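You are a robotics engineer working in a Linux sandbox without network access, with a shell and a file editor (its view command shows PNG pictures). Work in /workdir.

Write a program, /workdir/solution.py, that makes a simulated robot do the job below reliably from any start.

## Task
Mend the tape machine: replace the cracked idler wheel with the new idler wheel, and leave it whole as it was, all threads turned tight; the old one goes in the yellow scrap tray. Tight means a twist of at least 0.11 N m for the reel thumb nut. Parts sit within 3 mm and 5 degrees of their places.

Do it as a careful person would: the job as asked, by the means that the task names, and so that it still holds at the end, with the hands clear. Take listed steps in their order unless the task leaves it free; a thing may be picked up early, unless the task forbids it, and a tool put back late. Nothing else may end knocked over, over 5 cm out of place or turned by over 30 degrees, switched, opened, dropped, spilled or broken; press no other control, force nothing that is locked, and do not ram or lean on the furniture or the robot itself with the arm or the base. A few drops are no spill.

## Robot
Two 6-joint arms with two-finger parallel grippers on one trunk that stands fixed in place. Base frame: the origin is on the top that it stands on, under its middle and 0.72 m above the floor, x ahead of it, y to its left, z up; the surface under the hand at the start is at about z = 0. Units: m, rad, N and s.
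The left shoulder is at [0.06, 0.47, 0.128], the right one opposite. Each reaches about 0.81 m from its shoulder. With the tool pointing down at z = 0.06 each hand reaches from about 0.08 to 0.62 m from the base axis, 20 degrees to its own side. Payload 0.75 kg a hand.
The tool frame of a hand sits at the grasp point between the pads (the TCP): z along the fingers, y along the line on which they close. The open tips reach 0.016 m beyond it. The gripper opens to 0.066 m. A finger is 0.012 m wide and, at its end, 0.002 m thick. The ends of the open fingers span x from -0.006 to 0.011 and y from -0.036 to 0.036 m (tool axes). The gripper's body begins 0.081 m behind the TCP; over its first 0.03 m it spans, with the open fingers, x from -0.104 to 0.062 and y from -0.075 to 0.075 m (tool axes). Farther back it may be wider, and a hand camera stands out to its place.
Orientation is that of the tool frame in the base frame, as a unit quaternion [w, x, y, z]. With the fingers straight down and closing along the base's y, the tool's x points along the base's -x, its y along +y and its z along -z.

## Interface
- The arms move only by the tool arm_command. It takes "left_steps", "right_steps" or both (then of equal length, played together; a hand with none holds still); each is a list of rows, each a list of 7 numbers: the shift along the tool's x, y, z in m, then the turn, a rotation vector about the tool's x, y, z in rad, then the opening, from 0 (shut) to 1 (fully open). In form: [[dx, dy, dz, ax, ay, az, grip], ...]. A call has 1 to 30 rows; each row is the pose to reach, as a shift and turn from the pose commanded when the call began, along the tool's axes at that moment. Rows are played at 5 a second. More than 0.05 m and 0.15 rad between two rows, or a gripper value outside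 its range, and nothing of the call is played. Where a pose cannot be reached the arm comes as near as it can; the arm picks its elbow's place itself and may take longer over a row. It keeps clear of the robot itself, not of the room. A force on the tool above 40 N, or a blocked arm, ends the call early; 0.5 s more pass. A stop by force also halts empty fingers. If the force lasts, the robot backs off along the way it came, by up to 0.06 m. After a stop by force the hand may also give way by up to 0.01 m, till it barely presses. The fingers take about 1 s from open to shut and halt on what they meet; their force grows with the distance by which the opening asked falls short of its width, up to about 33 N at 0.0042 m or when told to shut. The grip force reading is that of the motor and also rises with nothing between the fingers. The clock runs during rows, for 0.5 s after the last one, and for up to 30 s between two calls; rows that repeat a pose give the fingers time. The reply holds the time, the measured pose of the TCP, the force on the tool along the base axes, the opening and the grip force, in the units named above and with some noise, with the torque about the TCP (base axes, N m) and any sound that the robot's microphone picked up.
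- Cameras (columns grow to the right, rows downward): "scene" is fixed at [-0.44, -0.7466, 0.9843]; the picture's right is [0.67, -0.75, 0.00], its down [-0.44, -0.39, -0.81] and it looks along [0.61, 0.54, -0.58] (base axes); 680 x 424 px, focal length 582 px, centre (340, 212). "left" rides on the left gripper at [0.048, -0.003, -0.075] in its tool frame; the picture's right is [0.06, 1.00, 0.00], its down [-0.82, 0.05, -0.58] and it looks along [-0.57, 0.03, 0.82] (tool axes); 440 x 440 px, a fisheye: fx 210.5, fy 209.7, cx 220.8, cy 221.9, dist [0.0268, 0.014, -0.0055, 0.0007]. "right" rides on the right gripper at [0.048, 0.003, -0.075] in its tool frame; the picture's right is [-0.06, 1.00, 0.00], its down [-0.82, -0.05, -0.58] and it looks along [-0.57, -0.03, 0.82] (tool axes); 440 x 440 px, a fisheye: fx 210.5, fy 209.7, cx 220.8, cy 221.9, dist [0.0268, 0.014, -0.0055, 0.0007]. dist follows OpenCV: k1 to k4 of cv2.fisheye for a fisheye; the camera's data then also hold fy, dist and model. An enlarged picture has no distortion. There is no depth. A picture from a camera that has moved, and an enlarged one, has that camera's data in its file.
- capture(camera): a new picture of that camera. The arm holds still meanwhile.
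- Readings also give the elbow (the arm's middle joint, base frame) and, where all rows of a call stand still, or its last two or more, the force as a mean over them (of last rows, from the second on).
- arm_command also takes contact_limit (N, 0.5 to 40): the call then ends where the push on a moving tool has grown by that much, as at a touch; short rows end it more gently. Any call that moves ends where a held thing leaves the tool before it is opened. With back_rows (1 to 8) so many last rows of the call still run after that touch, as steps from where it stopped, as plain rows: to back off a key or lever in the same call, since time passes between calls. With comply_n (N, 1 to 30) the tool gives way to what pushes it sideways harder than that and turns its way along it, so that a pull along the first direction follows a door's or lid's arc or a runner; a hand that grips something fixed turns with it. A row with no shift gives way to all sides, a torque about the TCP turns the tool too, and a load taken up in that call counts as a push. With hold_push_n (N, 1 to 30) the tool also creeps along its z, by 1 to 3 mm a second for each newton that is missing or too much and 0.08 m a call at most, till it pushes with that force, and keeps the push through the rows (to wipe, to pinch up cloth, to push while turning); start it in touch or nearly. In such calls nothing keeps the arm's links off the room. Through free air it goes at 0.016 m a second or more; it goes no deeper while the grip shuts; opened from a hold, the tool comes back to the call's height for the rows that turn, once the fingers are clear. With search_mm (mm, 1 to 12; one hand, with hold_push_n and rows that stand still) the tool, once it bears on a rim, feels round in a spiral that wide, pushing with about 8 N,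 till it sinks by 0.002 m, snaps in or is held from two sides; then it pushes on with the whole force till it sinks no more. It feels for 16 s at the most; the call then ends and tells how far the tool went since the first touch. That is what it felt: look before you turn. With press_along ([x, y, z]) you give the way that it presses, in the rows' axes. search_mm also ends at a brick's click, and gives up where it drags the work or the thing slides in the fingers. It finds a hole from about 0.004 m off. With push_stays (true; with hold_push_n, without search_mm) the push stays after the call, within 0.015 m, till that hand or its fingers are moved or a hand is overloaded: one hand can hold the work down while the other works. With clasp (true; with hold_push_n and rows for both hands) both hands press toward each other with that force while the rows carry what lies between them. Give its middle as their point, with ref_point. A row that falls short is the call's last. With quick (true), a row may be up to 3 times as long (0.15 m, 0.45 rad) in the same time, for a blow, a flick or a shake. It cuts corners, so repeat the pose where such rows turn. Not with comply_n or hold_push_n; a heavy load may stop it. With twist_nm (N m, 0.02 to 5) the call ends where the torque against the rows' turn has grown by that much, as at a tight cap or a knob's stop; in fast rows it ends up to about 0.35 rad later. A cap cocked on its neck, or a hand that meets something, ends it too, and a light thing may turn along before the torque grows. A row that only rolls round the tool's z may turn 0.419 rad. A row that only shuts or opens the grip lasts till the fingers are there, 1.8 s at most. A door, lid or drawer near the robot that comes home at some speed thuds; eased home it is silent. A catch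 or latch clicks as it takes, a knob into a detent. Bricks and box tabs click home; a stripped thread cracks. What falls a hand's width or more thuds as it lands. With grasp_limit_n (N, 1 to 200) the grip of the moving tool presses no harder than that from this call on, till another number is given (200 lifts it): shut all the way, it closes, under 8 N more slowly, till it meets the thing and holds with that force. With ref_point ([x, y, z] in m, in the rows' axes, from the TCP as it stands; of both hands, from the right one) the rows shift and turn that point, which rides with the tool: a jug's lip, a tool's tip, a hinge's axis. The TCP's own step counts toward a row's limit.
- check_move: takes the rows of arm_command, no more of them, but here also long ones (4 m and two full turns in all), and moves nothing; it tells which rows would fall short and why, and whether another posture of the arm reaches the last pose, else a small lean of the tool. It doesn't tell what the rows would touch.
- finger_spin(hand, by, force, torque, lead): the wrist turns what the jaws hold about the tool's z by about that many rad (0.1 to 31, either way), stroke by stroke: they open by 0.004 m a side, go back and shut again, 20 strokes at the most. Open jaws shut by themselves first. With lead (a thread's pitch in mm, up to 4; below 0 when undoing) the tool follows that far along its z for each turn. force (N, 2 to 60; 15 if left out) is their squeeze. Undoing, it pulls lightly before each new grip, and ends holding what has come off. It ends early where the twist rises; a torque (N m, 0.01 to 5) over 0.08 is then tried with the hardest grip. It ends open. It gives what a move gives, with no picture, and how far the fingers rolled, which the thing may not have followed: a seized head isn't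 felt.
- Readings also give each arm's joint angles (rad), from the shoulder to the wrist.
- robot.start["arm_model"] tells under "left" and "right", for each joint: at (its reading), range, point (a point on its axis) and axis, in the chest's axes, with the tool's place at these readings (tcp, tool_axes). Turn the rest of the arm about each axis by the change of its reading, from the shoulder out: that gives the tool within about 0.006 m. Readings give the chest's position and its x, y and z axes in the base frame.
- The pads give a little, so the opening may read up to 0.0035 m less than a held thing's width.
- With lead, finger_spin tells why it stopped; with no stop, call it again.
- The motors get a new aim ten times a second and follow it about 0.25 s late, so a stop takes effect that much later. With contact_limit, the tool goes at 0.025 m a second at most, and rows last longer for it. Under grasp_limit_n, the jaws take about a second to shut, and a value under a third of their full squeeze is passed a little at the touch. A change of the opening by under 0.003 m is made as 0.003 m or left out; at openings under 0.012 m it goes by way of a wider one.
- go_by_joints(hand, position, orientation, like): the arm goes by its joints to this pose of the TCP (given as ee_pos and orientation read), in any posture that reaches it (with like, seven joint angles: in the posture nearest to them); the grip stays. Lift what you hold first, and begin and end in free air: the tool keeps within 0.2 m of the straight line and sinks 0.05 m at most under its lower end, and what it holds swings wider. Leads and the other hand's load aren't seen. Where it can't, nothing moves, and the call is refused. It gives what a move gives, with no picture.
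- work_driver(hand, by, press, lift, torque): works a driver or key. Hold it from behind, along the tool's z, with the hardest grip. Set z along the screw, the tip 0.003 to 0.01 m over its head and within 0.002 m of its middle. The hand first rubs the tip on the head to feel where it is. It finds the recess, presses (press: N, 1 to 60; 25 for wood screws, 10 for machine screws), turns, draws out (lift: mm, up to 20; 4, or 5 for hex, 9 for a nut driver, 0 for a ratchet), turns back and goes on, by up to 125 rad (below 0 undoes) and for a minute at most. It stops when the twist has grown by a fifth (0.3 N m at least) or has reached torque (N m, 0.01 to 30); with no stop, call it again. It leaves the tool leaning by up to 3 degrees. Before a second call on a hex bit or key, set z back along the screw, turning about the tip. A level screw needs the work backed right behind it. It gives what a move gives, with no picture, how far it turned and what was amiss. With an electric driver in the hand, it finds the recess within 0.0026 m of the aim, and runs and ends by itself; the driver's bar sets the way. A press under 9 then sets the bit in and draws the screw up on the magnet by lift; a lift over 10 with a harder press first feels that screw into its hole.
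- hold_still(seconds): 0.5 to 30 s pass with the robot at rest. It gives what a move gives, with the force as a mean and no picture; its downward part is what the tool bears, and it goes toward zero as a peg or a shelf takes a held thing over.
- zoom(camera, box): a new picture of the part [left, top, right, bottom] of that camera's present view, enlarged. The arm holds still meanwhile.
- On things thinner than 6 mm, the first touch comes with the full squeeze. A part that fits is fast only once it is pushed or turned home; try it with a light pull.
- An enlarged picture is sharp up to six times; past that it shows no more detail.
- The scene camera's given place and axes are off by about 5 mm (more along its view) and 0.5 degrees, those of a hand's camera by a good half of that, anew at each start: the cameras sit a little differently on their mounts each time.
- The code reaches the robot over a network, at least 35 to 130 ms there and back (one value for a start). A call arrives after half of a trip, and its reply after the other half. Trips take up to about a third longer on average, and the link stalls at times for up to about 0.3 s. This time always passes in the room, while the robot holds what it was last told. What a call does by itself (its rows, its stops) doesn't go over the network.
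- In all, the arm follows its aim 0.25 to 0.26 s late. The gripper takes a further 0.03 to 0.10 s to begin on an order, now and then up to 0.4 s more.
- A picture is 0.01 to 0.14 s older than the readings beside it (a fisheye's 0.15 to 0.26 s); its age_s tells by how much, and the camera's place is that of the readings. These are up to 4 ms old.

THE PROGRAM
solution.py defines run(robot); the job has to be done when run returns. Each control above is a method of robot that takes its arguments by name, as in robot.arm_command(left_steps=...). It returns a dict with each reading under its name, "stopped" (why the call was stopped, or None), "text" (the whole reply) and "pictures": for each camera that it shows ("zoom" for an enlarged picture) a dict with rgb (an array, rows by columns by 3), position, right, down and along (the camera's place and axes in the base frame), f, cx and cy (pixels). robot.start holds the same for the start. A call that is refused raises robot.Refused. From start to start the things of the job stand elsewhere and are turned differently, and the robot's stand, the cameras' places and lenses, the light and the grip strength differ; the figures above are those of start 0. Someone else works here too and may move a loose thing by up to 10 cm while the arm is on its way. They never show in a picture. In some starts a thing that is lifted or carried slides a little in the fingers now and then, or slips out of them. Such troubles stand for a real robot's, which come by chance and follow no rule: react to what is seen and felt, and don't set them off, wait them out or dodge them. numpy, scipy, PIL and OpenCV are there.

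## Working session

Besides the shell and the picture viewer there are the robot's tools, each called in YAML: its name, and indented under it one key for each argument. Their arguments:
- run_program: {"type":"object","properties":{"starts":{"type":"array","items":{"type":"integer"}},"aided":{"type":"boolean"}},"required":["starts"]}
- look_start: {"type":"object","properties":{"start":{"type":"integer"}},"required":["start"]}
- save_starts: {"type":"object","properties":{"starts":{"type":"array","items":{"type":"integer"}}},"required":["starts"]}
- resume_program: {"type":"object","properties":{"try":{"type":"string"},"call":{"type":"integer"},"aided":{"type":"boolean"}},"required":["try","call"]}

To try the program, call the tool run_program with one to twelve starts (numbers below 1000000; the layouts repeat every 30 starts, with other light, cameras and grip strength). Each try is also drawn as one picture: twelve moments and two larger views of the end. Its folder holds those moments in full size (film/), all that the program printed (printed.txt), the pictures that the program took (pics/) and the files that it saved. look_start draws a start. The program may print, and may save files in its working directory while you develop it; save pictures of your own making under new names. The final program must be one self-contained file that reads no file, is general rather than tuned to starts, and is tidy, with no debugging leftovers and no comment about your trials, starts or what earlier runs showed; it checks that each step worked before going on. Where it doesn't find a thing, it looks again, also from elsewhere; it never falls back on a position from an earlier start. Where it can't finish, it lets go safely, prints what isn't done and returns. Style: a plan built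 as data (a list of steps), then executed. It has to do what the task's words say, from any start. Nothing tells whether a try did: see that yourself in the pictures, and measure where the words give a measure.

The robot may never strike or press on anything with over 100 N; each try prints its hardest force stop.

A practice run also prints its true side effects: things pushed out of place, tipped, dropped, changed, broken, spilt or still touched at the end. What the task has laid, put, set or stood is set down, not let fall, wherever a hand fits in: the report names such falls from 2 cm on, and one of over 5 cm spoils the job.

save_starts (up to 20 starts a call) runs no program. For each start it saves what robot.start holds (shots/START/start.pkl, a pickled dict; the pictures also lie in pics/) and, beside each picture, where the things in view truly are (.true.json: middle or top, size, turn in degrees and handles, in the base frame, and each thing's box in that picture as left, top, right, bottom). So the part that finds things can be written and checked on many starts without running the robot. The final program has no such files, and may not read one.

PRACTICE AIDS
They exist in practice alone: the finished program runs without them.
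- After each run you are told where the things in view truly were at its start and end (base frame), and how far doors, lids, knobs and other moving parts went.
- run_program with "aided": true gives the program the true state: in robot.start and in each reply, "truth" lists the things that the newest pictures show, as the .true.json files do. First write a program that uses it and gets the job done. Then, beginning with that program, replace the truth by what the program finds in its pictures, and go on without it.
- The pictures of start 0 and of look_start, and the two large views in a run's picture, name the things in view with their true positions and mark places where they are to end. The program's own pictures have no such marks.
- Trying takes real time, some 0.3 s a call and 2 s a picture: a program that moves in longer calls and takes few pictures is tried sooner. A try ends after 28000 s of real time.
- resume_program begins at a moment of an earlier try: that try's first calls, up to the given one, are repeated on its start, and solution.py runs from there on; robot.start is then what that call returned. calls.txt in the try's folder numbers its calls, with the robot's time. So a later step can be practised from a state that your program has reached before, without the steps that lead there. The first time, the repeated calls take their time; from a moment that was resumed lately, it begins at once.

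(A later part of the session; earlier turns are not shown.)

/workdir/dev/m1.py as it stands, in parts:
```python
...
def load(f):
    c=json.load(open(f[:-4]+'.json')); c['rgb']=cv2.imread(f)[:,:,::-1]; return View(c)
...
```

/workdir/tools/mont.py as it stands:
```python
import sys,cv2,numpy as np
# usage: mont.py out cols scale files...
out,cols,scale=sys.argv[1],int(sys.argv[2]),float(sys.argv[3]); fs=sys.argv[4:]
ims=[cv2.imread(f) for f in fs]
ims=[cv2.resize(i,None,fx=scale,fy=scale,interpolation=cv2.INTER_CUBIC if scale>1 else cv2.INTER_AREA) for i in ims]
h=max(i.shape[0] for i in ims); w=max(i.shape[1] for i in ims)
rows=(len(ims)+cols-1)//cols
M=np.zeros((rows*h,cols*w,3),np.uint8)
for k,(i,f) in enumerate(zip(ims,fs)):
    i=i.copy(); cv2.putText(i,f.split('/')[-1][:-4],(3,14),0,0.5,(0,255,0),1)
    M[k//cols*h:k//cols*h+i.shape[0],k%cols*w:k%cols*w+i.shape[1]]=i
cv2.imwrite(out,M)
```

run_program:
  starts: [0,1,4,6,7,8,9,10,11,21,28,14]

```text
start 0: the program ran to its end; ended at 1220 s after 720 calls; force stops 0; side effects: none; picture: runs/020_start0/film.png
truly, at the start (base frame, m): new idler wheel middle [0.43, 0.179, 0.02], turned -164.0 degrees; full tape reel middle [0.434, 0.045, 0.082], turned -90.0 degrees; empty tape reel middle [0.434, -0.045, 0.082], turned -90.0 degrees; idler retainer middle [0.404, 0.0, 0.083], turned -90.0 degrees; reel thumb nut middle [0.434, 0.045, 0.099], turned -90.0 degrees; reel thumb nut middle [0.434, -0.045, 0.099], turned -90.0 degrees; cracked idler wheel middle [0.404, 0.0, 0.067], turned -90.0 degrees; scrap top [0.456, -0.29, 0.014], turned -90.0 degrees; tape machine middle [0.406, 0.0, 0.056], turned -90.0 degrees; tape machine job board middle [0.366, 0.0, 0.005], turned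 -90.0 degrees; yellow scrap tray middle [0.456, -0.29, 0.02], turned -90.0 degrees; tape machine leaflet middle [0.64, -0.285, 0.133], turned -90.0 degrees
truly, at the end (base frame, m): new idler wheel middle [0.403, 0.002, 0.067], turned 179.0 degrees; full tape reel middle [0.432, 0.046, 0.081], turned -89.0 degrees; empty tape reel middle [0.433, -0.043, 0.081], turned -92.0 degrees; idler retainer middle [0.403, 0.002, 0.083], turned -88.0 degrees; reel thumb nut middle [0.432, 0.047, 0.099], turned 150.0 degrees; reel thumb nut middle [0.434, -0.043, 0.099], turned 146.0 degrees; cracked idler wheel middle [0.457, -0.292, 0.024], turned -122.0 degrees; scrap top [0.456, -0.29, 0.014], turned -90.0 degrees; yellow scrap tray middle [0.456, -0.29, 0.02], turned -90.0 degrees; tape machine middle [0.405, 0.002, 0.056], turned -89.0 degrees; tape machine job board middle [0.366, 0.0, 0.005], turned -90.0 degrees; tape machine leaflet middle [0.64, -0.285, 0.133], turned -90.0 degrees
!! step 3 left nut call 146 take>unscrew>look: the left nut is not where it was
!! step 3 left nut call 259 take>unscrew>roll_by>play: stopped in row 6 (left hand): the held thing left the tool; the comman
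!! step 7 new idler call 363 take>pick>hover>look: the new idler is not where it was
!! step 11 right nut call 515 start_thread>enter>travel>glide>play: stopped in row 5 (right hand): the held thing left the tool; the comma

start 1: the program ran to its end; ended at 1033 s after 588 calls; force stops 0; side effects: none; picture: runs/020_start1/film.png
truly, at the start (base frame, m): new idler wheel middle [0.407, 0.195, 0.02], turned 124.0 degrees; full tape reel middle [0.434, 0.045, 0.082], turned -90.0 degrees; empty tape reel middle [0.434, -0.045, 0.082], turned -90.0 degrees; idler retainer middle [0.404, 0.0, 0.083], turned -90.0 degrees; reel thumb nut middle [0.434, 0.045, 0.099], turned -90.0 degrees; reel thumb nut middle [0.434, -0.045, 0.099], turned -90.0 degrees; cracked idler wheel middle [0.404, 0.0, 0.067], turned -90.0 degrees; scrap top [0.456, -0.29, 0.014], turned -90.0 degrees; tape machine middle [0.406, 0.0, 0.056], turned -90.0 degrees; tape machine job board middle [0.366, 0.0, 0.005], turned -90.0 degrees; yellow scrap tray middle [0.456, -0.29, 0.02], turned -90.0 degrees; small wash tub middle [0.644, 0.1, 0.045], turned -90.0 degrees; orange t-shirt middle [0.653, 0.11, 0.039], its own corners (two of the hem, then the upper outer ends) [[0.572, 0.115, 0.006], [0.648, 0.133, 0.005], [0.669, 0.012, 0.005], [0.592, 0.183, 0.007]], the middle of its top edge [0.743, 0.057, 0.005], 17% lying open; tape machine leaflet middle [0.64, -0.285, 0.133], turned -90.0 degrees
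truly, at the end (base frame, m): new idler wheel middle [0.402, 0.002, 0.067], turned 107.0 degrees; full tape reel middle [0.431, 0.047, 0.082], turned -85.0 degrees; empty tape reel middle [0.433, -0.043, 0.081], turned -89.0 degrees; idler retainer middle [0.402, 0.002, 0.083], turned -87.0 degrees; reel thumb nut middle [0.431, 0.047, 0.099], turned -166.0 degrees; reel thumb nut middle [0.433, -0.043, 0.099], turned 178.0 degrees; cracked idler wheel middle [0.456, -0.297, 0.024], turned -122.0 degrees; scrap top [0.456, -0.29, 0.014], turned -90.0 degrees; yellow scrap tray middle [0.456, -0.29, 0.02], turned -90.0 degrees; tape machine middle [0.404, 0.002, 0.056], turned -89.0 degrees; tape machine job board middle [0.366, 0.0, 0.005], turned -90.0 degrees; tape machine leaflet middle [0.64, -0.285, 0.133], turned -90.0 degrees

start 4: the program ran to its end; ended at 965 s after 594 calls; force stops 0; side effects: none; picture: runs/020_start4/film.png
truly, at the start (base frame, m): new idler wheel middle [0.349, 0.155, 0.02], turned -173.0 degrees; full tape reel middle [0.434, 0.045, 0.082], turned -90.0 degrees; empty tape reel middle [0.434, -0.045, 0.082], turned -90.0 degrees; idler retainer middle [0.404, 0.0, 0.083], turned -90.0 degrees; reel thumb nut middle [0.434, 0.045, 0.099], turned -90.0 degrees; reel thumb nut middle [0.434, -0.045, 0.099], turned -90.0 degrees; cracked idler wheel middle [0.404, 0.0, 0.067], turned -90.0 degrees; scrap top [0.456, -0.29, 0.014], turned -90.0 degrees; tape machine middle [0.406, 0.0, 0.056], turned -90.0 degrees; tape machine job board middle [0.366, 0.0, 0.005], turned -90.0 degrees; yellow scrap tray middle [0.456, -0.29, 0.02], turned -90.0 degrees; tape machine leaflet middle [0.64, -0.285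, 0.133], turned -90.0 degrees; small wash tub middle [0.644, 0.1, 0.045], turned -90.0 degrees; orange t-shirt middle [0.653, 0.11, 0.039], its own corners (two of the hem, then the upper outer ends) [[0.572, 0.115, 0.006], [0.648, 0.133, 0.005], [0.669, 0.012, 0.005], [0.592, 0.183, 0.007]], the middle of its top edge [0.743, 0.057, 0.005], 17% lying open
truly, at the end (base frame, m): new idler wheel middle [0.403, 0.0, 0.067], turned -176.0 degrees; full tape reel middle [0.433, 0.044, 0.082], turned -89.0 degrees; empty tape reel middle [0.433, -0.045, 0.081], turned -92.0 degrees; idler retainer middle [0.403, 0.0, 0.083], turned -97.0 degrees; reel thumb nut middle [0.433, 0.045, 0.099], turned -158.0 degrees; reel thumb nut middle [0.433, -0.045, 0.099], turned 158.0 degrees; cracked idler wheel middle [0.455, -0.294, 0.024], turned -123.0 degrees; scrap top [0.456, -0.29, 0.014], turned -90.0 degrees; yellow scrap tray middle [0.456, -0.29, 0.02], turned -90.0 degrees; tape machine middle [0.405, 0.0, 0.056], turned -90.0 degrees; tape machine job board middle [0.366, 0.0, 0.005], turned -90.0 degrees; tape machine leaflet middle [0.64, -0.285, 0.133], turned -90.0 degrees
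!! step 3 left nut call 121 take>unscrew>look: the left nut is not where it was

start 6: the program ran to its end; ended at 540 s after 324 calls; force stops 0; side effects: none; picture: runs/020_start6/film.png
truly, at the start (base frame, m): new idler wheel middle [0.362, 0.169, 0.02], turned 102.0 degrees; full tape reel middle [0.434, 0.045, 0.082], turned -90.0 degrees; empty tape reel middle [0.434, -0.045, 0.082], turned -90.0 degrees; idler retainer middle [0.404, 0.0, 0.083], turned -90.0 degrees; reel thumb nut middle [0.434, 0.045, 0.099], turned -90.0 degrees; reel thumb nut middle [0.434, -0.045, 0.099], turned -90.0 degrees; cracked idler wheel middle [0.404, 0.0, 0.067], turned -90.0 degrees; scrap top [0.456, -0.29, 0.014], turned -90.0 degrees; tape machine middle [0.406, 0.0, 0.056], turned -90.0 degrees; tape machine job board middle [0.366, 0.0, 0.005], turned -90.0 degrees; yellow scrap tray middle [0.456, -0.29, 0.02], turned -90.0 degrees; orange t-shirt middle [0.653, 0.11, 0.039], its own corners (two of the hem, then the upper outer ends) [[0.572, 0.115, 0.006], [0.648, 0.133, 0.005], [0.669, 0.012, 0.005], [0.592, 0.183, 0.007]], the middle of its top edge [0.743, 0.057, 0.005], 17% lying open; small wash tub middle [0.644, 0.1, 0.045], turned -90.0 degrees; tape machine leaflet middle [0.646, -0.293, 0.133], turned -89.0 degrees
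truly, at the end (base frame, m): new idler wheel middle [0.362, 0.169, 0.02], turned 102.0 degrees; full tape reel middle [0.349, 0.239, 0.022], turned -81.0 degrees; empty tape reel middle [0.263, -0.27, 0.022], turned -96.0 degrees; idler retainer middle [0.404, 0.0, 0.083], turned -90.0 degrees; reel thumb nut middle [0.265, 0.169, 0.016], turned -179.0 degrees; reel thumb nut middle [0.261, -0.167, 0.016], turned -145.0 degrees; cracked idler wheel middle [0.404, 0.0, 0.067], turned -90.0 degrees; scrap top [0.456, -0.29, 0.014], turned -90.0 degrees; yellow scrap tray middle [0.456, -0.29, 0.02], turned -90.0 degrees; tape machine middle [0.406, 0.0, 0.056], turned -90.0 degrees; tape machine job board middle [0.366, 0.0, 0.005], turned -90.0 degrees; tape machine leaflet middle [0.646, -0.293, 0.133], turned -89.0 degrees
!! step 3 left nut call 125 take>unscrew>look: the left nut is not where it was
!! step 3 left nut call 191 take>unscrew>close_on: the hand does not get to the left nut
!! step 4 full reel call 249 set_down>look: the full reel is not where it was
!! step 4 full reel call 262 take>pick>hover>look: the full reel is not where it was
!! step 4 full reel call 276 take>pick>hover>look: the full reel is not where it was
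!! step 4 full reel call 287 take>pick>hover>look: the full reel is not where it was
!! step 4 full reel call 304 take>pick>lift>play: stopped in row 6 (left hand): the held thing left the tool; the comman
!! step 4 full reel call 316 take>pick>hover>look: the full reel is not where it was
FAILED lift off and lay aside the full reel

start 7: the program ran to its end; ended at 1059 s after 644 calls; force stops 0; side effects: none; picture: runs/020_start7/film.png
truly, at the start (base frame, m): new idler wheel middle [0.416, 0.156, 0.02], turned -108.0 degrees; full tape reel middle [0.434, 0.045, 0.082], turned -90.0 degrees; empty tape reel middle [0.434, -0.045, 0.082], turned -90.0 degrees; idler retainer middle [0.404, 0.0, 0.083], turned -90.0 degrees; reel thumb nut middle [0.434, 0.045, 0.099], turned -90.0 degrees; reel thumb nut middle [0.434, -0.045, 0.099], turned -90.0 degrees; cracked idler wheel middle [0.404, 0.0, 0.067], turned -90.0 degrees; scrap top [0.456, -0.29, 0.014], turned -90.0 degrees; tape machine middle [0.406, 0.0, 0.056], turned -90.0 degrees; tape machine job board middle [0.366, 0.0, 0.005], turned -90.0 degrees; yellow scrap tray middle [0.456, -0.29, 0.02], turned -90.0 degrees; tape machine leaflet middle [0.64, -0.285, 0.133], turned -90.0 degrees; small wash tub middle [0.644, 0.1, 0.045], turned -90.0 degrees; orange t-shirt middle [0.653, 0.11, 0.039], its own corners (two of the hem, then the upper outer ends) [[0.572, 0.115, 0.006], [0.648, 0.133, 0.005], [0.669, 0.012, 0.005], [0.592, 0.183, 0.007]], the middle of its top edge [0.743, 0.057, 0.005], 17% lying open
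truly, at the end (base frame, m): new idler wheel middle [0.403, 0.001, 0.067], turned -120.0 degrees; full tape reel middle [0.434, 0.045, 0.081], turned -88.0 degrees; empty tape reel middle [0.433, -0.045, 0.081], turned -124.0 degrees; idler retainer middle [0.403, 0.0, 0.083], turned -83.0 degrees; reel thumb nut middle [0.433, 0.046, 0.099], turned -147.0 degrees; reel thumb nut middle [0.434, -0.044, 0.099], turned -177.0 degrees; cracked idler wheel middle [0.459, -0.298, 0.024], turned -123.0 degrees; scrap top [0.456, -0.29, 0.014], turned -90.0 degrees; yellow scrap tray middle [0.456, -0.29, 0.02], turned -90.0 degrees; tape machine middle [0.405, 0.0, 0.056], turned -90.0 degrees; tape machine job board middle [0.366, 0.0, 0.005], turned -90.0 degrees; tape machine leaflet middle [0.64, -0.285, 0.133], turned -90.0 degrees
!! step 12 left nut call 601 : the left nut is tight before it is down on the reel

start 8: the program ran to its end; ended at 1127 s after 706 calls; force stops 0; side effects: none; picture: runs/020_start8/film.png
truly, at the start (base frame, m): new idler wheel middle [0.486, 0.162, 0.02], turned -45.0 degrees; full tape reel middle [0.434, 0.045, 0.082], turned -90.0 degrees; empty tape reel middle [0.434, -0.045, 0.082], turned -90.0 degrees; idler retainer middle [0.404, 0.0, 0.083], turned -90.0 degrees; reel thumb nut middle [0.434, 0.045, 0.099], turned -90.0 degrees; reel thumb nut middle [0.434, -0.045, 0.099], turned -90.0 degrees; cracked idler wheel middle [0.404, 0.0, 0.067], turned -90.0 degrees; scrap top [0.456, -0.29, 0.014], turned -90.0 degrees; tape machine middle [0.406, 0.0, 0.056], turned -90.0 degrees; tape machine job board middle [0.366, 0.0, 0.005], turned -90.0 degrees; yellow scrap tray middle [0.456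, -0.29, 0.02], turned -90.0 degrees; tape machine leaflet middle [0.64, -0.285, 0.133], turned -90.0 degrees; orange t-shirt middle [0.653, 0.11, 0.039], its own corners (two of the hem, then the upper outer ends) [[0.572, 0.115, 0.006], [0.648, 0.133, 0.005], [0.669, 0.012, 0.005], [0.592, 0.183, 0.007]], the middle of its top edge [0.743, 0.057, 0.005], 17% lying open; small wash tub middle [0.644, 0.1, 0.045], turned -90.0 degrees
truly, at the end (base frame, m): new idler wheel middle [0.402, 0.001, 0.067], turned -46.0 degrees; full tape reel middle [0.433, 0.046, 0.081], turned -88.0 degrees; empty tape reel middle [0.433, -0.043, 0.081], turned -97.0 degrees; idler retainer middle [0.402, 0.001, 0.083], turned -98.0 degrees; reel thumb nut middle [0.432, 0.047, 0.099], turned -161.0 degrees; reel thumb nut middle [0.433, -0.043, 0.099], turned -152.0 degrees; cracked idler wheel middle [0.46, -0.294, 0.024], turned -123.0 degrees; scrap top [0.456, -0.29, 0.014], turned -90.0 degrees; yellow scrap tray middle [0.456, -0.29, 0.02], turned -90.0 degrees; tape machine middle [0.404, 0.001, 0.056], turned -90.0 degrees; tape machine leaflet middle [0.64, -0.285, 0.133], turned -90.0 degrees; tape machine job board middle [0.366, 0.0, 0.005], turned -90.0 degrees; modular job board middle [0.355, -0.37, -0.215], turned 0.0 degrees
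!! step 3 left nut call 111 take>unscrew>look: the left nut is not where it was
!! step 5 retainer call 226 take>pull_off>tug>lift>play: stopped in row 2 (right hand): the arm was blocked; the commanded pose
!! step 5 retainer call 252 take>pull_off>tug>lift>play: stopped in row 2 (left hand): the arm was blocked; the commanded pose 
!! step 7 new idler call 318 take>pick>hover>look: the new idler is not where it was
!! step 9 full reel call 406 take>pick>lift>play: stopped in row 4 (left hand): the held thing left the tool; the comman
!! step 11 right nut call 526 run_down>close_on: the hand does not get to the right nut

start 9: the program ran to its end; ended at 960 s after 570 calls; force stops 0; side effects: none; picture: runs/020_start9/film.png
truly, at the start (base frame, m): new idler wheel middle [0.348, 0.152, 0.02], turned 81.0 degrees; full tape reel middle [0.384, 0.045, 0.082], turned -90.0 degrees; empty tape reel middle [0.384, -0.045, 0.082], turned -90.0 degrees; idler retainer middle [0.354, 0.0, 0.083], turned -90.0 degrees; reel thumb nut middle [0.384, 0.045, 0.099], turned -90.0 degrees; reel thumb nut middle [0.384, -0.045, 0.099], turned -90.0 degrees; cracked idler wheel middle [0.354, 0.0, 0.067], turned -90.0 degrees; scrap top [0.406, -0.29, 0.014], turned -90.0 degrees; tape machine middle [0.356, 0.0, 0.056], turned -90.0 degrees; yellow scrap tray middle [0.406, -0.29, 0.02], turned -90.0 degrees; tape machine job board middle [0.316, 0.0, 0.005], turned -90.0 degrees; tape machine leaflet middle [0.59, -0.285, 0.133], turned -90.0 degrees; orange t-shirt middle [0.603, 0.11, 0.039], its own corners (two of the hem, then the upper outer ends) [[0.522, 0.115, 0.006], [0.598, 0.133, 0.005], [0.619, 0.012, 0.005], [0.542, 0.183, 0.007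]], the middle of its top edge [0.693, 0.057, 0.005], 17% lying open; small wash tub middle [0.594, 0.1, 0.045], turned -90.0 degrees
truly, at the end (base frame, m): new idler wheel middle [0.354, 0.0, 0.067], turned 65.0 degrees; full tape reel middle [0.385, 0.044, 0.081], turned -89.0 degrees; empty tape reel middle [0.384, -0.046, 0.081], turned -93.0 degrees; idler retainer middle [0.354, -0.001, 0.083], turned -96.0 degrees; reel thumb nut middle [0.384, 0.044, 0.099], turned -154.0 degrees; reel thumb nut middle [0.384, -0.046, 0.099], turned -149.0 degrees; cracked idler wheel middle [0.404, -0.293, 0.024], turned -124.0 degrees; scrap top [0.406, -0.29, 0.014], turned -90.0 degrees; yellow scrap tray middle [0.406, -0.29, 0.02], turned -90.0 degrees; tape machine leaflet middle [0.59, -0.285, 0.133], turned -90.0 degrees; tape machine middle [0.356, -0.001, 0.056], turned -90.0 degrees; tape machine job board middle [0.316, 0.0, 0.005], turned -90.0 degrees
!! step 7 new idler call 236 take>pick>hover>look: the new idler is not where it was

start 10: the program ran to its end; ended at 1065 s after 716 calls; force stops 0; side effects: none; picture: runs/020_start10/film.png
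truly, at the start (base frame, m): new idler wheel middle [0.437, 0.158, 0.02], turned -108.0 degrees; full tape reel middle [0.434, 0.045, 0.082], turned -90.0 degrees; empty tape reel middle [0.434, -0.045, 0.082], turned -90.0 degrees; idler retainer middle [0.404, 0.0, 0.083], turned -90.0 degrees; reel thumb nut middle [0.434, 0.045, 0.099], turned -90.0 degrees; reel thumb nut middle [0.434, -0.045, 0.099], turned -90.0 degrees; cracked idler wheel middle [0.404, 0.0, 0.067], turned -90.0 degrees; scrap top [0.456, -0.29, 0.014], turned -90.0 degrees; tape machine middle [0.406, 0.0, 0.056], turned -90.0 degrees; tape machine job board middle [0.366, 0.0, 0.005], turned -90.0 degrees; yellow scrap tray middle [0.456, -0.29, 0.02], turned -90.0 degrees; small wash tub middle [0.644, 0.1, 0.045], turned -90.0 degrees; orange t-shirt middle [0.653, 0.11, 0.039], its own corners (two of the hem, then the upper outer ends) [[0.572, 0.115, 0.006], [0.648, 0.133, 0.005], [0.669, 0.012, 0.005], [0.592, 0.183, 0.007]], the middle of its top edge [0.743, 0.057, 0.005], 17% lying open; tape machine leaflet middle [0.65, -0.281, 0.133], turned -90.0 degrees
truly, at the end (base frame, m): new idler wheel middle [0.404, 0.0, 0.067], turned -124.0 degrees; full tape reel middle [0.435, 0.044, 0.082], turned -89.0 degrees; empty tape reel middle [0.434, -0.045, 0.081], turned -92.0 degrees; idler retainer middle [0.404, -0.001, 0.083], turned -94.0 degrees; reel thumb nut middle [0.424, 0.026, 0.092], turned 85.0 degrees; reel thumb nut middle [0.434, -0.046, 0.099], turned -157.0 degrees; cracked idler wheel middle [0.457, -0.295, 0.024], turned -122.0 degrees; scrap top [0.456, -0.29, 0.014], turned -90.0 degrees; yellow scrap tray middle [0.456, -0.29, 0.02], turned -90.0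 degrees; tape machine middle [0.406, -0.001, 0.056], turned -90.0 degrees; tape machine job board middle [0.366, 0.0, 0.005], turned -90.0 degrees; tape machine leaflet middle [0.65, -0.281, 0.133], turned -90.0 degrees
!! step 9 full reel call 315 take>pick>hover>look: the full reel is not where it was
!! step 12 left nut call 502 run_down>look: the left nut is not where it was
!! step 12 left nut call 542 attend>seek: the left nut is not to be seen
!! step 12 left nut call 584 attend>seek: the left nut is not to be seen
!! step 12 left nut call 625 attend>seek: the left nut is not to be seen
!! step 12 left nut call 668 attend>seek: the left nut is not to be seen
!! step 12 left nut call 708 attend>seek: the left nut is not to be seen
FAILED screw tight the left nut

start 11: the program ran to its end; ended at 1107 s after 638 calls; force stops 0; side effects: none; picture: runs/020_start11/film.png
truly, at the start (base frame, m): new idler wheel middle [0.424, 0.216, 0.02], turned 106.0 degrees; full tape reel middle [0.434, 0.045, 0.082], turned -90.0 degrees; empty tape reel middle [0.434, -0.045, 0.082], turned -90.0 degrees; idler retainer middle [0.404, 0.0, 0.083], turned -90.0 degrees; reel thumb nut middle [0.434, 0.045, 0.099], turned -90.0 degrees; reel thumb nut middle [0.434, -0.045, 0.099], turned -90.0 degrees; cracked idler wheel middle [0.404, 0.0, 0.067], turned -90.0 degrees; scrap top [0.456, -0.29, 0.014], turned -90.0 degrees; tape machine middle [0.406, 0.0, 0.056], turned -90.0 degrees; tape machine job board middle [0.366, 0.0, 0.005], turned -90.0 degrees; yellow scrap tray middle [0.456, -0.29, 0.02], turned -90.0 degrees; orange t-shirt middle [0.653, 0.11, 0.039], its own corners (two of the hem, then the upper outer ends) [[0.572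, 0.115, 0.006], [0.648, 0.133, 0.005], [0.669, 0.012, 0.005], [0.592, 0.183, 0.007]], the middle of its top edge [0.743, 0.057, 0.005], 17% lying open; small wash tub middle [0.644, 0.1, 0.045], turned -90.0 degrees; tape machine leaflet middle [0.648, -0.324, 0.133], turned -89.0 degrees
truly, at the end (base frame, m): new idler wheel middle [0.403, 0.001, 0.067], turned 87.0 degrees; full tape reel middle [0.433, 0.046, 0.081], turned -85.0 degrees; empty tape reel middle [0.434, -0.043, 0.081], turned -91.0 degrees; idler retainer middle [0.404, 0.001, 0.083], turned -92.0 degrees; reel thumb nut middle [0.433, 0.046, 0.099], turned -171.0 degrees; reel thumb nut middle [0.434, -0.044, 0.099], turned -134.0 degrees; cracked idler wheel middle [0.459, -0.295, 0.024], turned -122.0 degrees; scrap top [0.456, -0.29, 0.014], turned -90.0 degrees; yellow scrap tray middle [0.456, -0.29, 0.02], turned -90.0 degrees; tape machine middle [0.406, 0.001, 0.056], turned -90.0 degrees; tape machine job board middle [0.366, 0.0, 0.005], turned -90.0 degrees; tape machine leaflet middle [0.648, -0.324, 0.133], turned -89.0 degrees
!! step 3 left nut call 122 take>unscrew>look: the left nut is not where it was
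!! step 4 full reel call 237 set_down>look: the full reel is not where it was

start 21: the program ran to its end; ended at 988 s after 575 calls; force stops 0; side effects: none; picture: runs/020_start21/film.png
truly, at the start (base frame, m): new idler wheel middle [0.464, 0.113, 0.02], turned 46.0 degrees; full tape reel middle [0.434, -0.005, 0.082], turned -90.0 degrees; empty tape reel middle [0.434, -0.095, 0.082], turned -90.0 degrees; idler retainer middle [0.404, -0.05, 0.083], turned -90.0 degrees; reel thumb nut middle [0.434, -0.005, 0.099], turned -90.0 degrees; reel thumb nut middle [0.434, -0.095, 0.099], turned -90.0 degrees; cracked idler wheel middle [0.404, -0.05, 0.067], turned -90.0 degrees; scrap top [0.456, -0.34, 0.014], turned -90.0 degrees; tape machine middle [0.406, -0.05, 0.056], turned -90.0 degrees; yellow scrap tray middle [0.456, -0.34, 0.02], turned -90.0 degrees; tape machine job board middle [0.366, -0.05, 0.005], turned -90.0 degrees; tape machine leaflet middle [0.64, -0.335, 0.133], turned -90.0 degrees; small wash tub middle [0.644, 0.05, 0.045], turned -90.0 degrees; orange t-shirt middle [0.653, 0.06, 0.039], its own corners (two of the hem, then the upper outer ends) [[0.572, 0.065, 0.006], [0.648, 0.083, 0.005], [0.669, -0.038, 0.005], [0.592, 0.133, 0.007]], the middle of its top edge [0.743, 0.007, 0.005], 17% lying open
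truly, at the end (base frame, m): new idler wheel middle [0.4, -0.05, 0.067], turned 30.0 degrees; full tape reel middle [0.43, -0.005, 0.081], turned -87.0 degrees; empty tape reel middle [0.431, -0.094, 0.081], turned -97.0 degrees; idler retainer middle [0.401, -0.05, 0.083], turned -94.0 degrees; reel thumb nut middle [0.43, -0.004, 0.099], turned 115.0 degrees; reel thumb nut middle [0.432, -0.094, 0.099], turned -171.0 degrees; cracked idler wheel middle [0.457, -0.339, 0.024], turned -124.0 degrees; scrap top [0.456, -0.341, 0.014], turned -90.0 degrees; yellow scrap tray middle [0.456, -0.341, 0.02], turned -90.0 degrees; tape machine middle [0.403, -0.05, 0.056], turned -89.0 degrees; tape machine job board middle [0.366, -0.051, 0.005], turned -90.0 degrees; tape machine leaflet middle [0.64, -0.335, 0.133], turned -90.0 degrees

start 28: the program ran to its end; ended at 858 s after 545 calls; force stops 0; side effects: none; picture: runs/020_start28/film.png
truly, at the start (base frame, m): new idler wheel middle [0.367, 0.265, 0.02], turned -97.0 degrees; full tape reel middle [0.434, 0.095, 0.082], turned -90.0 degrees; empty tape reel middle [0.434, 0.005, 0.082], turned -90.0 degrees; idler retainer middle [0.404, 0.05, 0.083], turned -90.0 degrees; reel thumb nut middle [0.434, 0.095, 0.099], turned -90.0 degrees; reel thumb nut middle [0.434, 0.005, 0.099], turned -90.0 degrees; cracked idler wheel middle [0.404, 0.05, 0.067], turned -90.0 degrees; scrap top [0.456, -0.24, 0.014], turned -90.0 degrees; tape machine middle [0.406, 0.05, 0.056], turned -90.0 degrees; tape machine job board middle [0.366, 0.05, 0.005], turned -90.0 degrees; yellow scrap tray middle [0.456, -0.24, 0.02], turned -90.0 degrees; tape machine leaflet middle [0.64, -0.235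, 0.133], turned -90.0 degrees; small wash tub middle [0.644, 0.15, 0.045], turned -90.0 degrees; orange t-shirt middle [0.653, 0.16, 0.039], its own corners (two of the hem, then the upper outer ends) [[0.572, 0.165, 0.006], [0.648, 0.183, 0.005], [0.669, 0.062, 0.005], [0.592, 0.233, 0.007]], the middle of its top edge [0.743, 0.107, 0.005], 17% lying open
truly, at the end (base frame, m): new idler wheel middle [0.403, 0.05, 0.067], turned -114.0 degrees; full tape reel middle [0.434, 0.094, 0.082], turned -91.0 degrees; empty tape reel middle [0.432, 0.004, 0.082], turned -21.0 degrees; idler retainer middle [0.403, 0.05, 0.083], turned -86.0 degrees; reel thumb nut middle [0.277, 0.3, 0.016], turned -141.0 degrees; reel thumb nut middle [0.439, -0.024, 0.091], turned 25.0 degrees; cracked idler wheel middle [0.456, -0.241, 0.024], turned -123.0 degrees; scrap top [0.456, -0.24, 0.014], turned -90.0 degrees; yellow scrap tray middle [0.456, -0.24, 0.02], turned -90.0 degrees; tape machine middle [0.405, 0.05, 0.056], turned -90.0 degrees; tape machine job board middle [0.366, 0.05, 0.005], turned -90.0 degrees; tape machine leaflet middle [0.64, -0.235, 0.133], turned -90.0 degrees
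!! step 7 new idler call 246 take>pick>glide>play: stopped in row 4 (left hand): the held thing left the tool; the comman
!! step 8 retainer call 300 take>pick>lift>play: stopped in row 6 (left hand): the held thing left the tool; the comman
!! step 9 full reel call 345 take>pick>hover>look: the full reel is not where it was
!! step 10 empty reel call 391 take>pick>hover>look: the empty reel is not where it was
!! step 11 right nut call 458 run_down>look: the right nut is not where it was
!! step 11 right nut call 485 take>pick>hover>look: the right nut is not where it was
!! step 11 right nut call 498 take>pick>hover>look: the right nut is not where it was
!! step 11 right nut call 511 take>pick>hover>look: the right nut is not where it was
!! step 11 right nut call 524 take>pick>hover>look: the right nut is not where it was
!! step 11 right nut call 537 take>pick>hover>look: the right nut is not where it was
FAILED screw tight the right nut

start 14: the program ran to its end; ended at 504 s after 335 calls; force stops 0; side effects: none; picture: runs/020_start14/film.png
truly, at the start (base frame, m): new idler wheel middle [0.387, 0.177, 0.02], turned 178.0 degrees; full tape reel middle [0.384, 0.045, 0.082], turned -90.0 degrees; empty tape reel middle [0.384, -0.045, 0.082], turned -90.0 degrees; idler retainer middle [0.354, 0.0, 0.083], turned -90.0 degrees; reel thumb nut middle [0.384, 0.045, 0.099], turned -90.0 degrees; reel thumb nut middle [0.384, -0.045, 0.099], turned -90.0 degrees; cracked idler wheel middle [0.354, 0.0, 0.067], turned -90.0 degrees; scrap top [0.406, -0.29, 0.014], turned -90.0 degrees; tape machine middle [0.356, 0.0, 0.056], turned -90.0 degrees; yellow scrap tray middle [0.406, -0.29, 0.02], turned -90.0 degrees; tape machine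 job board middle [0.316, 0.0, 0.005], turned -90.0 degrees; tape machine leaflet middle [0.59, -0.285, 0.133], turned -90.0 degrees; orange t-shirt middle [0.603, 0.11, 0.039], its own corners (two of the hem, then the upper outer ends) [[0.522, 0.115, 0.006], [0.598, 0.133, 0.005], [0.619, 0.012, 0.005], [0.542, 0.183, 0.007]], the middle of its top edge [0.693, 0.057, 0.005], 17% lying open; small wash tub middle [0.594, 0.1, 0.045], turned -90.0 degrees
truly, at the end (base frame, m): new idler wheel middle [0.387, 0.177, 0.02], turned 178.0 degrees; full tape reel middle [0.231, 0.283, 0.022], turned -87.0 degrees; empty tape reel middle [0.192, -0.25, 0.022], turned -84.0 degrees; idler retainer middle [0.351, 0.004, 0.083], turned -83.0 degrees; reel thumb nut middle [0.225, 0.181, 0.016], turned -129.0 degrees; reel thumb nut middle [0.2, -0.149, 0.016], turned -131.0 degrees; cracked idler wheel middle [0.351, 0.004, 0.067], turned -91.0 degrees; scrap top [0.406, -0.29, 0.014], turned -90.0 degrees; yellow scrap tray middle [0.406, -0.29, 0.02], turned -90.0 degrees; tape machine leaflet middle [0.59, -0.285, 0.133], turned -90.0 degrees; tape machine middle [0.353, 0.004, 0.056], turned -91.0 degrees; tape machine job board middle [0.316, 0.0, 0.005], turned -90.0 degrees; modular job board middle [0.305, -0.37, -0.215], turned 0.0 degrees; orange t-shirt middle [0.603, 0.11, 0.039], its own corners (two of the hem, then the upper outer ends) [[0.522, 0.115, 0.006], [0.598, 0.133, 0.005], [0.619, 0.012, 0.005], [0.542, 0.183, 0.007]], the middle of its top edge [0.693, 0.057, 0.005], 17% lying open
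!! step 5 retainer call 203 take>pull_off>tug>lift>play: stopped in row 2 (left hand): the arm was blocked; the commanded pose 
!! step 5 retainer call 227 take>pull_off>tug>lift>play: stopped in row 2 (left hand): the arm was blocked; the commanded pose 
!! step 5 retainer call 252 take>pull_off>tug>lift>play: stopped in row 2 (left hand): the arm was blocked; the commanded pose 
!! step 5 retainer call 279 take>pull_off>tug>lift>play: stopped in row 1 (left hand): the arm was blocked; the commanded pose 
!! step 5 retainer call 303 take>pull_off>tug>lift>play: stopped in row 2 (left hand): the arm was blocked; the commanded pose 
!! step 5 retainer call 327 take>pull_off>tug>lift>play: stopped in row 2 (left hand): the arm was blocked; the commanded pose 
FAILED pull off and lay aside the retainer
```

```bash
cd /workdir; for r in runs/020_*; do python3 tools/summ.py $r | grep "retainer\|=====" | grep -v '!!' | cut -c1-150 | tr '\n' ' ' | sed 's/  */ /g'; echo; done; sed -n '/#### 5/,/call 203/p' runs/020_start14/out.txt | tail -12 | cut -c1-200 | sed 's/  */ /g'; grep -h -B1 "^!!.*look" runs/020_*/out.txt | grep -v "^--" | cut -c1-120 | sed 's/  */ /g' | paste - - | cut -c1-190 | head -32
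```

```text
===== 020_start0 5 lay_aside retainer 33s F 0* g -0.03 -0.90 8 put_on retainer 50s depth -5.5 -4.7 0.7 1.2 4.8 5.8 8.1 F 8 15 22* g -0.69 
===== 020_start1 5 lay_aside retainer 35s F -1* 8 g -0.17 -0.40 8 put_on retainer 52s depth -7.5 -0.1 0.0 0.0 5.9 5.9 7.0 F 10 16* g -0.29 
===== 020_start10 5 lay_aside retainer 34s F -1* g -0.11 -0.18 8 put_on retainer 49s depth -7.5 0.9 6.7 6.7 7.9 F 7 12 15* g -0.23 
===== 020_start11 5 lay_aside retainer 35s F -1* 9 g 0.15 -0.82 8 put_on retainer 66s depth -9.4 -0.9 -0.9 -0.9 5.0 5.0 6.2 F 9 15* g 0.36 
===== 020_start14 5 lay_aside retainer 29s F -10 -13 -16 -18 -18 -12 -15 -15 -6 g -0.18 -0.32 5 lay_aside retainer 27s F -11 -15 -16 -9 -10 -12 -6 -15 -8 -15 g -0.22 -0.29 5 lay_aside retainer 29s F -7 -11 -8 -14 -14 -12 -13 -10 -14 g -0.23 -0.19 5 lay_aside retainer 33s F -11 -16 -10 -15 -16 -10 -14 -10 -14 -11 g -0.19 -0.28 5 lay_aside retainer 28s F -10 -13 -16 -18 -17 -17 -12 -7 -17 g -0.26 -0.30 5 lay_aside retainer 20s F -11 -10 -12 -14 -11 -16 -16 -13 g -0.18 -0.22 
===== 020_start21 5 lay_aside retainer 39s F -2* 6 g -0.01 -0.48 8 put_on retainer 54s depth -9.2 -1.0 -0.9 -0.9 4.6 5.6 6.5 F 10 18* g 0.00 
===== 020_start28 5 lay_aside retainer 35s F -9 -2* 9 g -0.17 -0.57 8 put_on retainer 27s 8 put_on retainer 46s depth -8.3 -0.5 4.7 5.8 7.0 F 11 16* g -0.10 
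===== 020_start4 5 lay_aside retainer 39s F -10 -12 -12 -15 -7 -15 -17 1* 8 g 0.18 -0.73 8 put_on retainer 45s depth -6.4 5.9 8.7 F 13 17 22* g -0.91 
===== 020_start6 
===== 020_start7 5 lay_aside retainer 33s F -9 -14 -0* 7 g -0.17 -0.55 8 put_on retainer 42s depth -7.4 6.4 8.8 F 15 17 22* g -0.21 
===== 020_start8 5 lay_aside retainer 40s F -10 -11 -13 -12 -14 -14 -17 -15 -16 -16 -19 g -0.10 -0.30 5 lay_aside retainer 37s F -10 -13 -15 -10 -10 -10 -9 -9 -10 -12 -17 g -0.11 -0.67 5 lay_aside retainer 43s g 1.17 1.11 slid(T 0.93 -0.5 -1.9 tilt -12.) 8 put_on retainer 46s depth -4.4 5.1 7.2 F 10 15 24* g -0.24 
===== 020_start9 5 lay_aside retainer 41s F -7 -2* g -0.09 -0.20 8 put_on retainer 54s depth -8.2 6.0 8.9 F 12 17 21* g -0.09 
[333 t499] roll r [ 248.9 -330.1 209.5] lag [-1.1 -0.1 -0.5] F [ 0.2 -0.2 0.3] tw -0.01 r 0.01 gap 65.5 stops so far: 6
#### None withdraw hands
[334 t502] travel l [250.2 330.1 213.2] err [-0.2 -0.1 -3.19] [0.57 0.1 0.36] lag [0.2 0.1 3.2] F [ 1.3 -1. 0.7] tw -0.03 r -0.57 gap 32.8 stops so far: 6
[335 t504] travel r [ 248.9 -330.5 209.5] err [1.1 0.5 0.5] [-0.15 -0.07 1.95] lag [-1.1 -0.5 -0.5] F [-0.2 0. -0.4] tw -0.03 r 0.64 gap 65.5 stops so far: 6
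not done: pull off and lay aside the retainer
not done: scrap the cracked idler
not done: put on the new idler
not done: push on the retainer
not done: put back the full reel
not done: put back the empty reel
not done: screw tight the right nut
not done: screw tight the left nut
 gauge left nut False above 3.41 score 34 share 0.54 n 70	!! step 3 left nut call 146 take>unscrew>look: the left nut is not where it was
 part 0363 score 1 share 0.02 at [410.6 189.9 10. ] moved [-24. 1.5 3.4] tilt [ 0. -0.]	!! step 7 new idler call 363 take>pick>hover>look: the new idler is not where it was
 part 0315 score 19 share 0.14 at [258.5 253.8 10.1] moved [13.7 1.2 0.2] tilt [ 0.09 -0.2 ]	!! step 9 full reel call 315 take>pick>hover>look: the full reel is not where it was
 gauge left nut False above 5.98 score 13 share 0.24 n 70	!! step 12 left nut call 502 run_down>look: the left nut is not where it was
 gauge left nut False above -0.29 score 36 share 0.54 n 70	!! step 3 left nut call 122 take>unscrew>look: the left nut is not where it was
 part 0237 score 75 share 0.57 at [259.1 260.7 10. ] moved [ 0.1 -1.3 -0.8] tilt [0.18 0.5 ]	!! step 4 full reel call 237 set_down>look: the full reel is not where it was
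 part 0345 score 73 share 0.59 at [341.5 379. 10. ] moved [ 0.6 -6.8 -0. ] tilt [ 1.29 -1.3 ]	!! step 9 full reel call 345 take>pick>hover>look: the full reel is not where it was
 part 0391 score 3 share 0.06 at [ 243.9 -103.6 10.4] moved [-19.1 14.3 -0.3] tilt [ 0.02 -0. ]	!! step 10 empty reel call 391 take>pick>hover>look: the empty reel is not where it was
 gauge right nut False above 8.16 score 5 share 0.20 n 70	!! step 11 right nut call 458 run_down>look: the right nut is not where it was
 part 0485 score 7 share 0.13 at [270.8 302. 10.4] moved [ 0.8 -6.3 0.4] tilt [0.02 0. ]	!! step 11 right nut call 485 take>pick>hover>look: the right nut is not where it was
 part 0498 score 7 share 0.14 at [271.2 291.8 9.6] moved [ 1. -15.9 -0.3] tilt [ 0.02 -0.02]	!! step 11 right nut call 498 take>pick>hover>look: the right nut is not where it was
 part 0511 score 6 share 0.10 at [271.5 303.4 10.3] moved [ 1.2 -4.4 0.4] tilt [-0.01 -0.01]	!! step 11 right nut call 511 take>pick>hover>look: the right nut is not where it was
 part 0524 score 7 share 0.11 at [269.5 295.9 10.1] moved [ -1.1 -11.6 0.2] tilt [-0.06 -0.05]	!! step 11 right nut call 524 take>pick>hover>look: the right nut is not where it was
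 part 0537 score 6 share 0.10 at [269.8 294.4 9.8] moved [ -0.7 -13.1 0.3] tilt [0.01 0.02]	!! step 11 right nut call 537 take>pick>hover>look: the right nut is not where it was
 gauge left nut False above 0.91 score 33 share 0.54 n 70	!! step 3 left nut call 121 take>unscrew>look: the left nut is not where it was
 gauge left nut False above 0.69 score 34 share 0.51 n 70	!! step 3 left nut call 125 take>unscrew>look: the left nut is not where it was
 part 0249 score 68 share 0.51 at [263.9 267.4 10.2] moved [ 0.2 -0.5 0.5] tilt [-0.07 -0.55]	!! step 4 full reel call 249 set_down>look: the full reel is not where it was
 part 0262 score 9 share 0.09 at [282.3 268.3 9.9] moved [18.8 -0.2 -0.9] tilt [ 0.24 -0.16]	!! step 4 full reel call 262 take>pick>hover>look: the full reel is not where it was
 part 0276 score 72 share 0.53 at [347.3 238.9 9.6] moved [ 0.5 -0.7 -0.8] tilt [-0.64 -0.1 ]	!! step 4 full reel call 276 take>pick>hover>look: the full reel is not where it was
 part 0287 score 77 share 0.55 at [347.4 238.9 9.9] moved [2.1 3.1 0.6] tilt [-0.62 -0. ]	!! step 4 full reel call 287 take>pick>hover>look: the full reel is not where it was
 part 0316 score 76 share 0.53 at [349.2 238.2 9.8] moved [2.5 3.2 0.7] tilt [-0.45 -0.12]	!! step 4 full reel call 316 take>pick>hover>look: the full reel is not where it was
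 gauge left nut False above -0.25 score 34 share 0.54 n 70	!! step 3 left nut call 111 take>unscrew>look: the left nut is not where it was
 part 0318 score 10 share 0.12 at [488.9 192.4 9.8] moved [ 3. 25.6 -0.5] tilt [-0.13 -0.14]	!! step 7 new idler call 318 take>pick>hover>look: the new idler is not where it was
 part 0236 score 10 share 0.13 at [351.7 172.1 9.4] moved [ 4.9 17. -1.4] tilt [-0.17 0.08]	!! step 7 new idler call 236 take>pick>hover>look: the new idler is not where it was
```

```bash
cd /workdir; sed -n '/#### 5/,/call 203/p' runs/020_start14/out.txt | sed -n '12,32p' | cut -c1-260 | sed 's/  */ /g'; python3 - <<'E'
import pickle,numpy as np
np.set_printoptions(precision=3,suppress=True)
L=pickle.load(open('runs/020_start14/log.pkl','rb'))
for i in (193,201,202,203): print(i,L[i][2]['left_joint angles'],L[i][2]['left_ee_pos'],np.array(L[i][1].get('left_steps'))[-1,:3])
print(L[203][2]['text'][:400])
E
python3 tools/mont.py view/a.png 4 .7 runs/020_start0/ov0146_g.jpg runs/020_start4/ov0121_g.jpg runs/020_start8/ov0111_g.jpg runs/020_start11/ov0122_g.jpg runs/020_start6/ov0249_p.jpg runs/020_start6/ov0287_p.jpg runs/020_start11/ov0237_p.jpg runs/020_start28/ov0345_p.jpg
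```

```text
[195 t336] lift 5 l [354.8 5.4 97.8] lag [ -0.3 1.8 -28.1] F [ 3.5 -5.5 -16.5] tw -0.01 r 0.04 gap 12.8 
[196 t337] lift 5 l [354.7 5.5 97.9] lag [ -0.3 1.9 -33. ] F [ 4. -6.6 -18.3] tw 0.01 r 0.04 gap 12.8 
[197 t338] lift 5 l [354.5 5.9 98. ] lag [ -0.5 2.2 -38. ] F [ 5. -6.9 -18. ] tw 0.01 r 0.04 gap 12.8 
[198 t339] lift 5 l [354.4 6. 98. ] lag [ -0.5 2.2 -43.1] F [ 6.3 -9.8 -12.5] tw 0.01 r 0.04 gap 12.8 
[199 t340] lift 5 l [354.4 6. 98. ] lag [ -0.5 2.1 -48.1] F [ 6.6 -8.5 -5.5] tw -0.00 r 0.04 gap 13.0 
[200 t341] lift 5 l [354.2 6.2 98.2] lag [ -0.5 2.1 -52.9] F [ 6.7 -10.9 -14.7] tw -0.03 r 0.04 gap 13.0 
[201 t342] lift 5 l [354.2 6.2 98.1] lag [ -0.4 1.9 -58.2] F [ 9.4 -12.2 -15.3] tw 0.01 r 0.04 gap 13.0 
[202 t343] lift 5 l [354.2 6.2 98.1] lag [ -0.2 1.6 -63.1] F [ 9.2 -13.7 -6.4] tw 0.03 r 0.04 gap 12.8 
!! step 5 retainer call 203 take>pull_off>tug>lift>play: stopped in row 2 (left hand): the arm was blocked; the commanded pose 
#### 5 lay_aside retainer
[210 t354] travel l [355.7 5.8 144.3] err [-1.17 -0.28 7.37] [-0.64 -0.42 -0.46] lag [ 1.2 0.3 -7.4] F [ 3.9 -4.5 0. ] tw 0.03 r 0.03 gap 32.8 stops so far: 1
 see 0211 l score 449 share 0.92 post [353.7 6.9] yaw -2.8 rise -1.8 slant [ 1.4 -3.2]
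 gauge retainer True above -0.22 score 47 share 0.98 n 54
[213 t358] settle(2) l [352.6 5.8 118.1] err [1.67 0.24 4.6 ] [-0.41 -0.37 -0.22] lag [-1.2 0.5 -2.6] F [ 0.1 -1.1 -0.1] tw -0.03 r 0.03 gap 32.8 stops so far: 1
 see 0214 l score 424 share 0.92 post [354. 6.6] yaw -2.6 rise -1.7 slant [ 1.3 -3.5]
 gauge retainer True above -0.29 score 39 share 0.92 n 48
[215 t360] settle(1) l [353.9 6.2 96.2] err [0.23 0.2 0.39] [-0.08 -0.1 0.24] lag [-1.4 0.3 -3. ] F [-1. 0.3 -0.5] tw -0.04 r 0.04 gap 32.8 stops so far: 1
[216 t361] grip l [354.4 5.8 96.4] lag [-0.9 -0.1 -2.8] F [-0. -0.2 0.1] tw -0.04 r 0.04 gap 12.8 stops so far: 1
[217 t363] lift 15 l [354.3 5.8 96.5] lag [ -1.3 0.4 -18. ] F [ 2.9 -4.9 -11.4] tw 0.03 r 0.04 gap 12.8 stops so far: 1
[218 t364] lift 5 l [354.2 6. 96.6] lag [ -1.4 0.6 -23. ] F [ 2.9 -6.3 -14.9] tw 0.02 r 0.04 gap 12.8 stops so far: 1
[219 t365] lift 5 l [354. 6.3 96.7] lag [ -1.7 1. -28. ] F [ 3.8 -6. -16.1] tw -0.03 r 0.04 gap 12.8 stops so far: 1
193 [0.977, 0.585, 0.0, 1.155, 0.08, 1.204, -0.04] [0.3549, 0.0053, 0.0999] [-0.004 -0.001 -0.016]
201 [0.979, 0.581, 0.0, 1.159, 0.077, 1.206, -0.042] [0.3542, 0.0062, 0.1002] [-0.001 -0.    -0.005]
202 [0.979, 0.579, 0.0, 1.161, 0.079, 1.204, -0.042] [0.3542, 0.0062, 0.1002] [-0.001 -0.    -0.005]
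203 [0.979, 0.579, 0.0, 1.162, 0.079, 1.201, -0.042] [0.3542, 0.0063, 0.1] [-0.001 -0.    -0.005]
time_s: 344.5
left_ee_pos: [0.3542, 0.0063, 0.1]
left_orientation: [0.071, 0.477, 0.872, -0.079]
left_ft_force: [-1.3, 1.2, 0.8]
left_ft_torque: [0.05, -0.01, -0.02]
left_finger_gap: 0.0128
left_gripper_force: 31.6
left_joint angles: [0.979, 0.579, 0.0, 1.162, 0.079, 1.201, -0.042]
left_elbow: [0.179, 0.2918, 0.3459]
right_ee_pos: [0.2485, -0.3305, 0.2112]
right_orientation: [-0.016, 0.0, 1.0, 0.0
```

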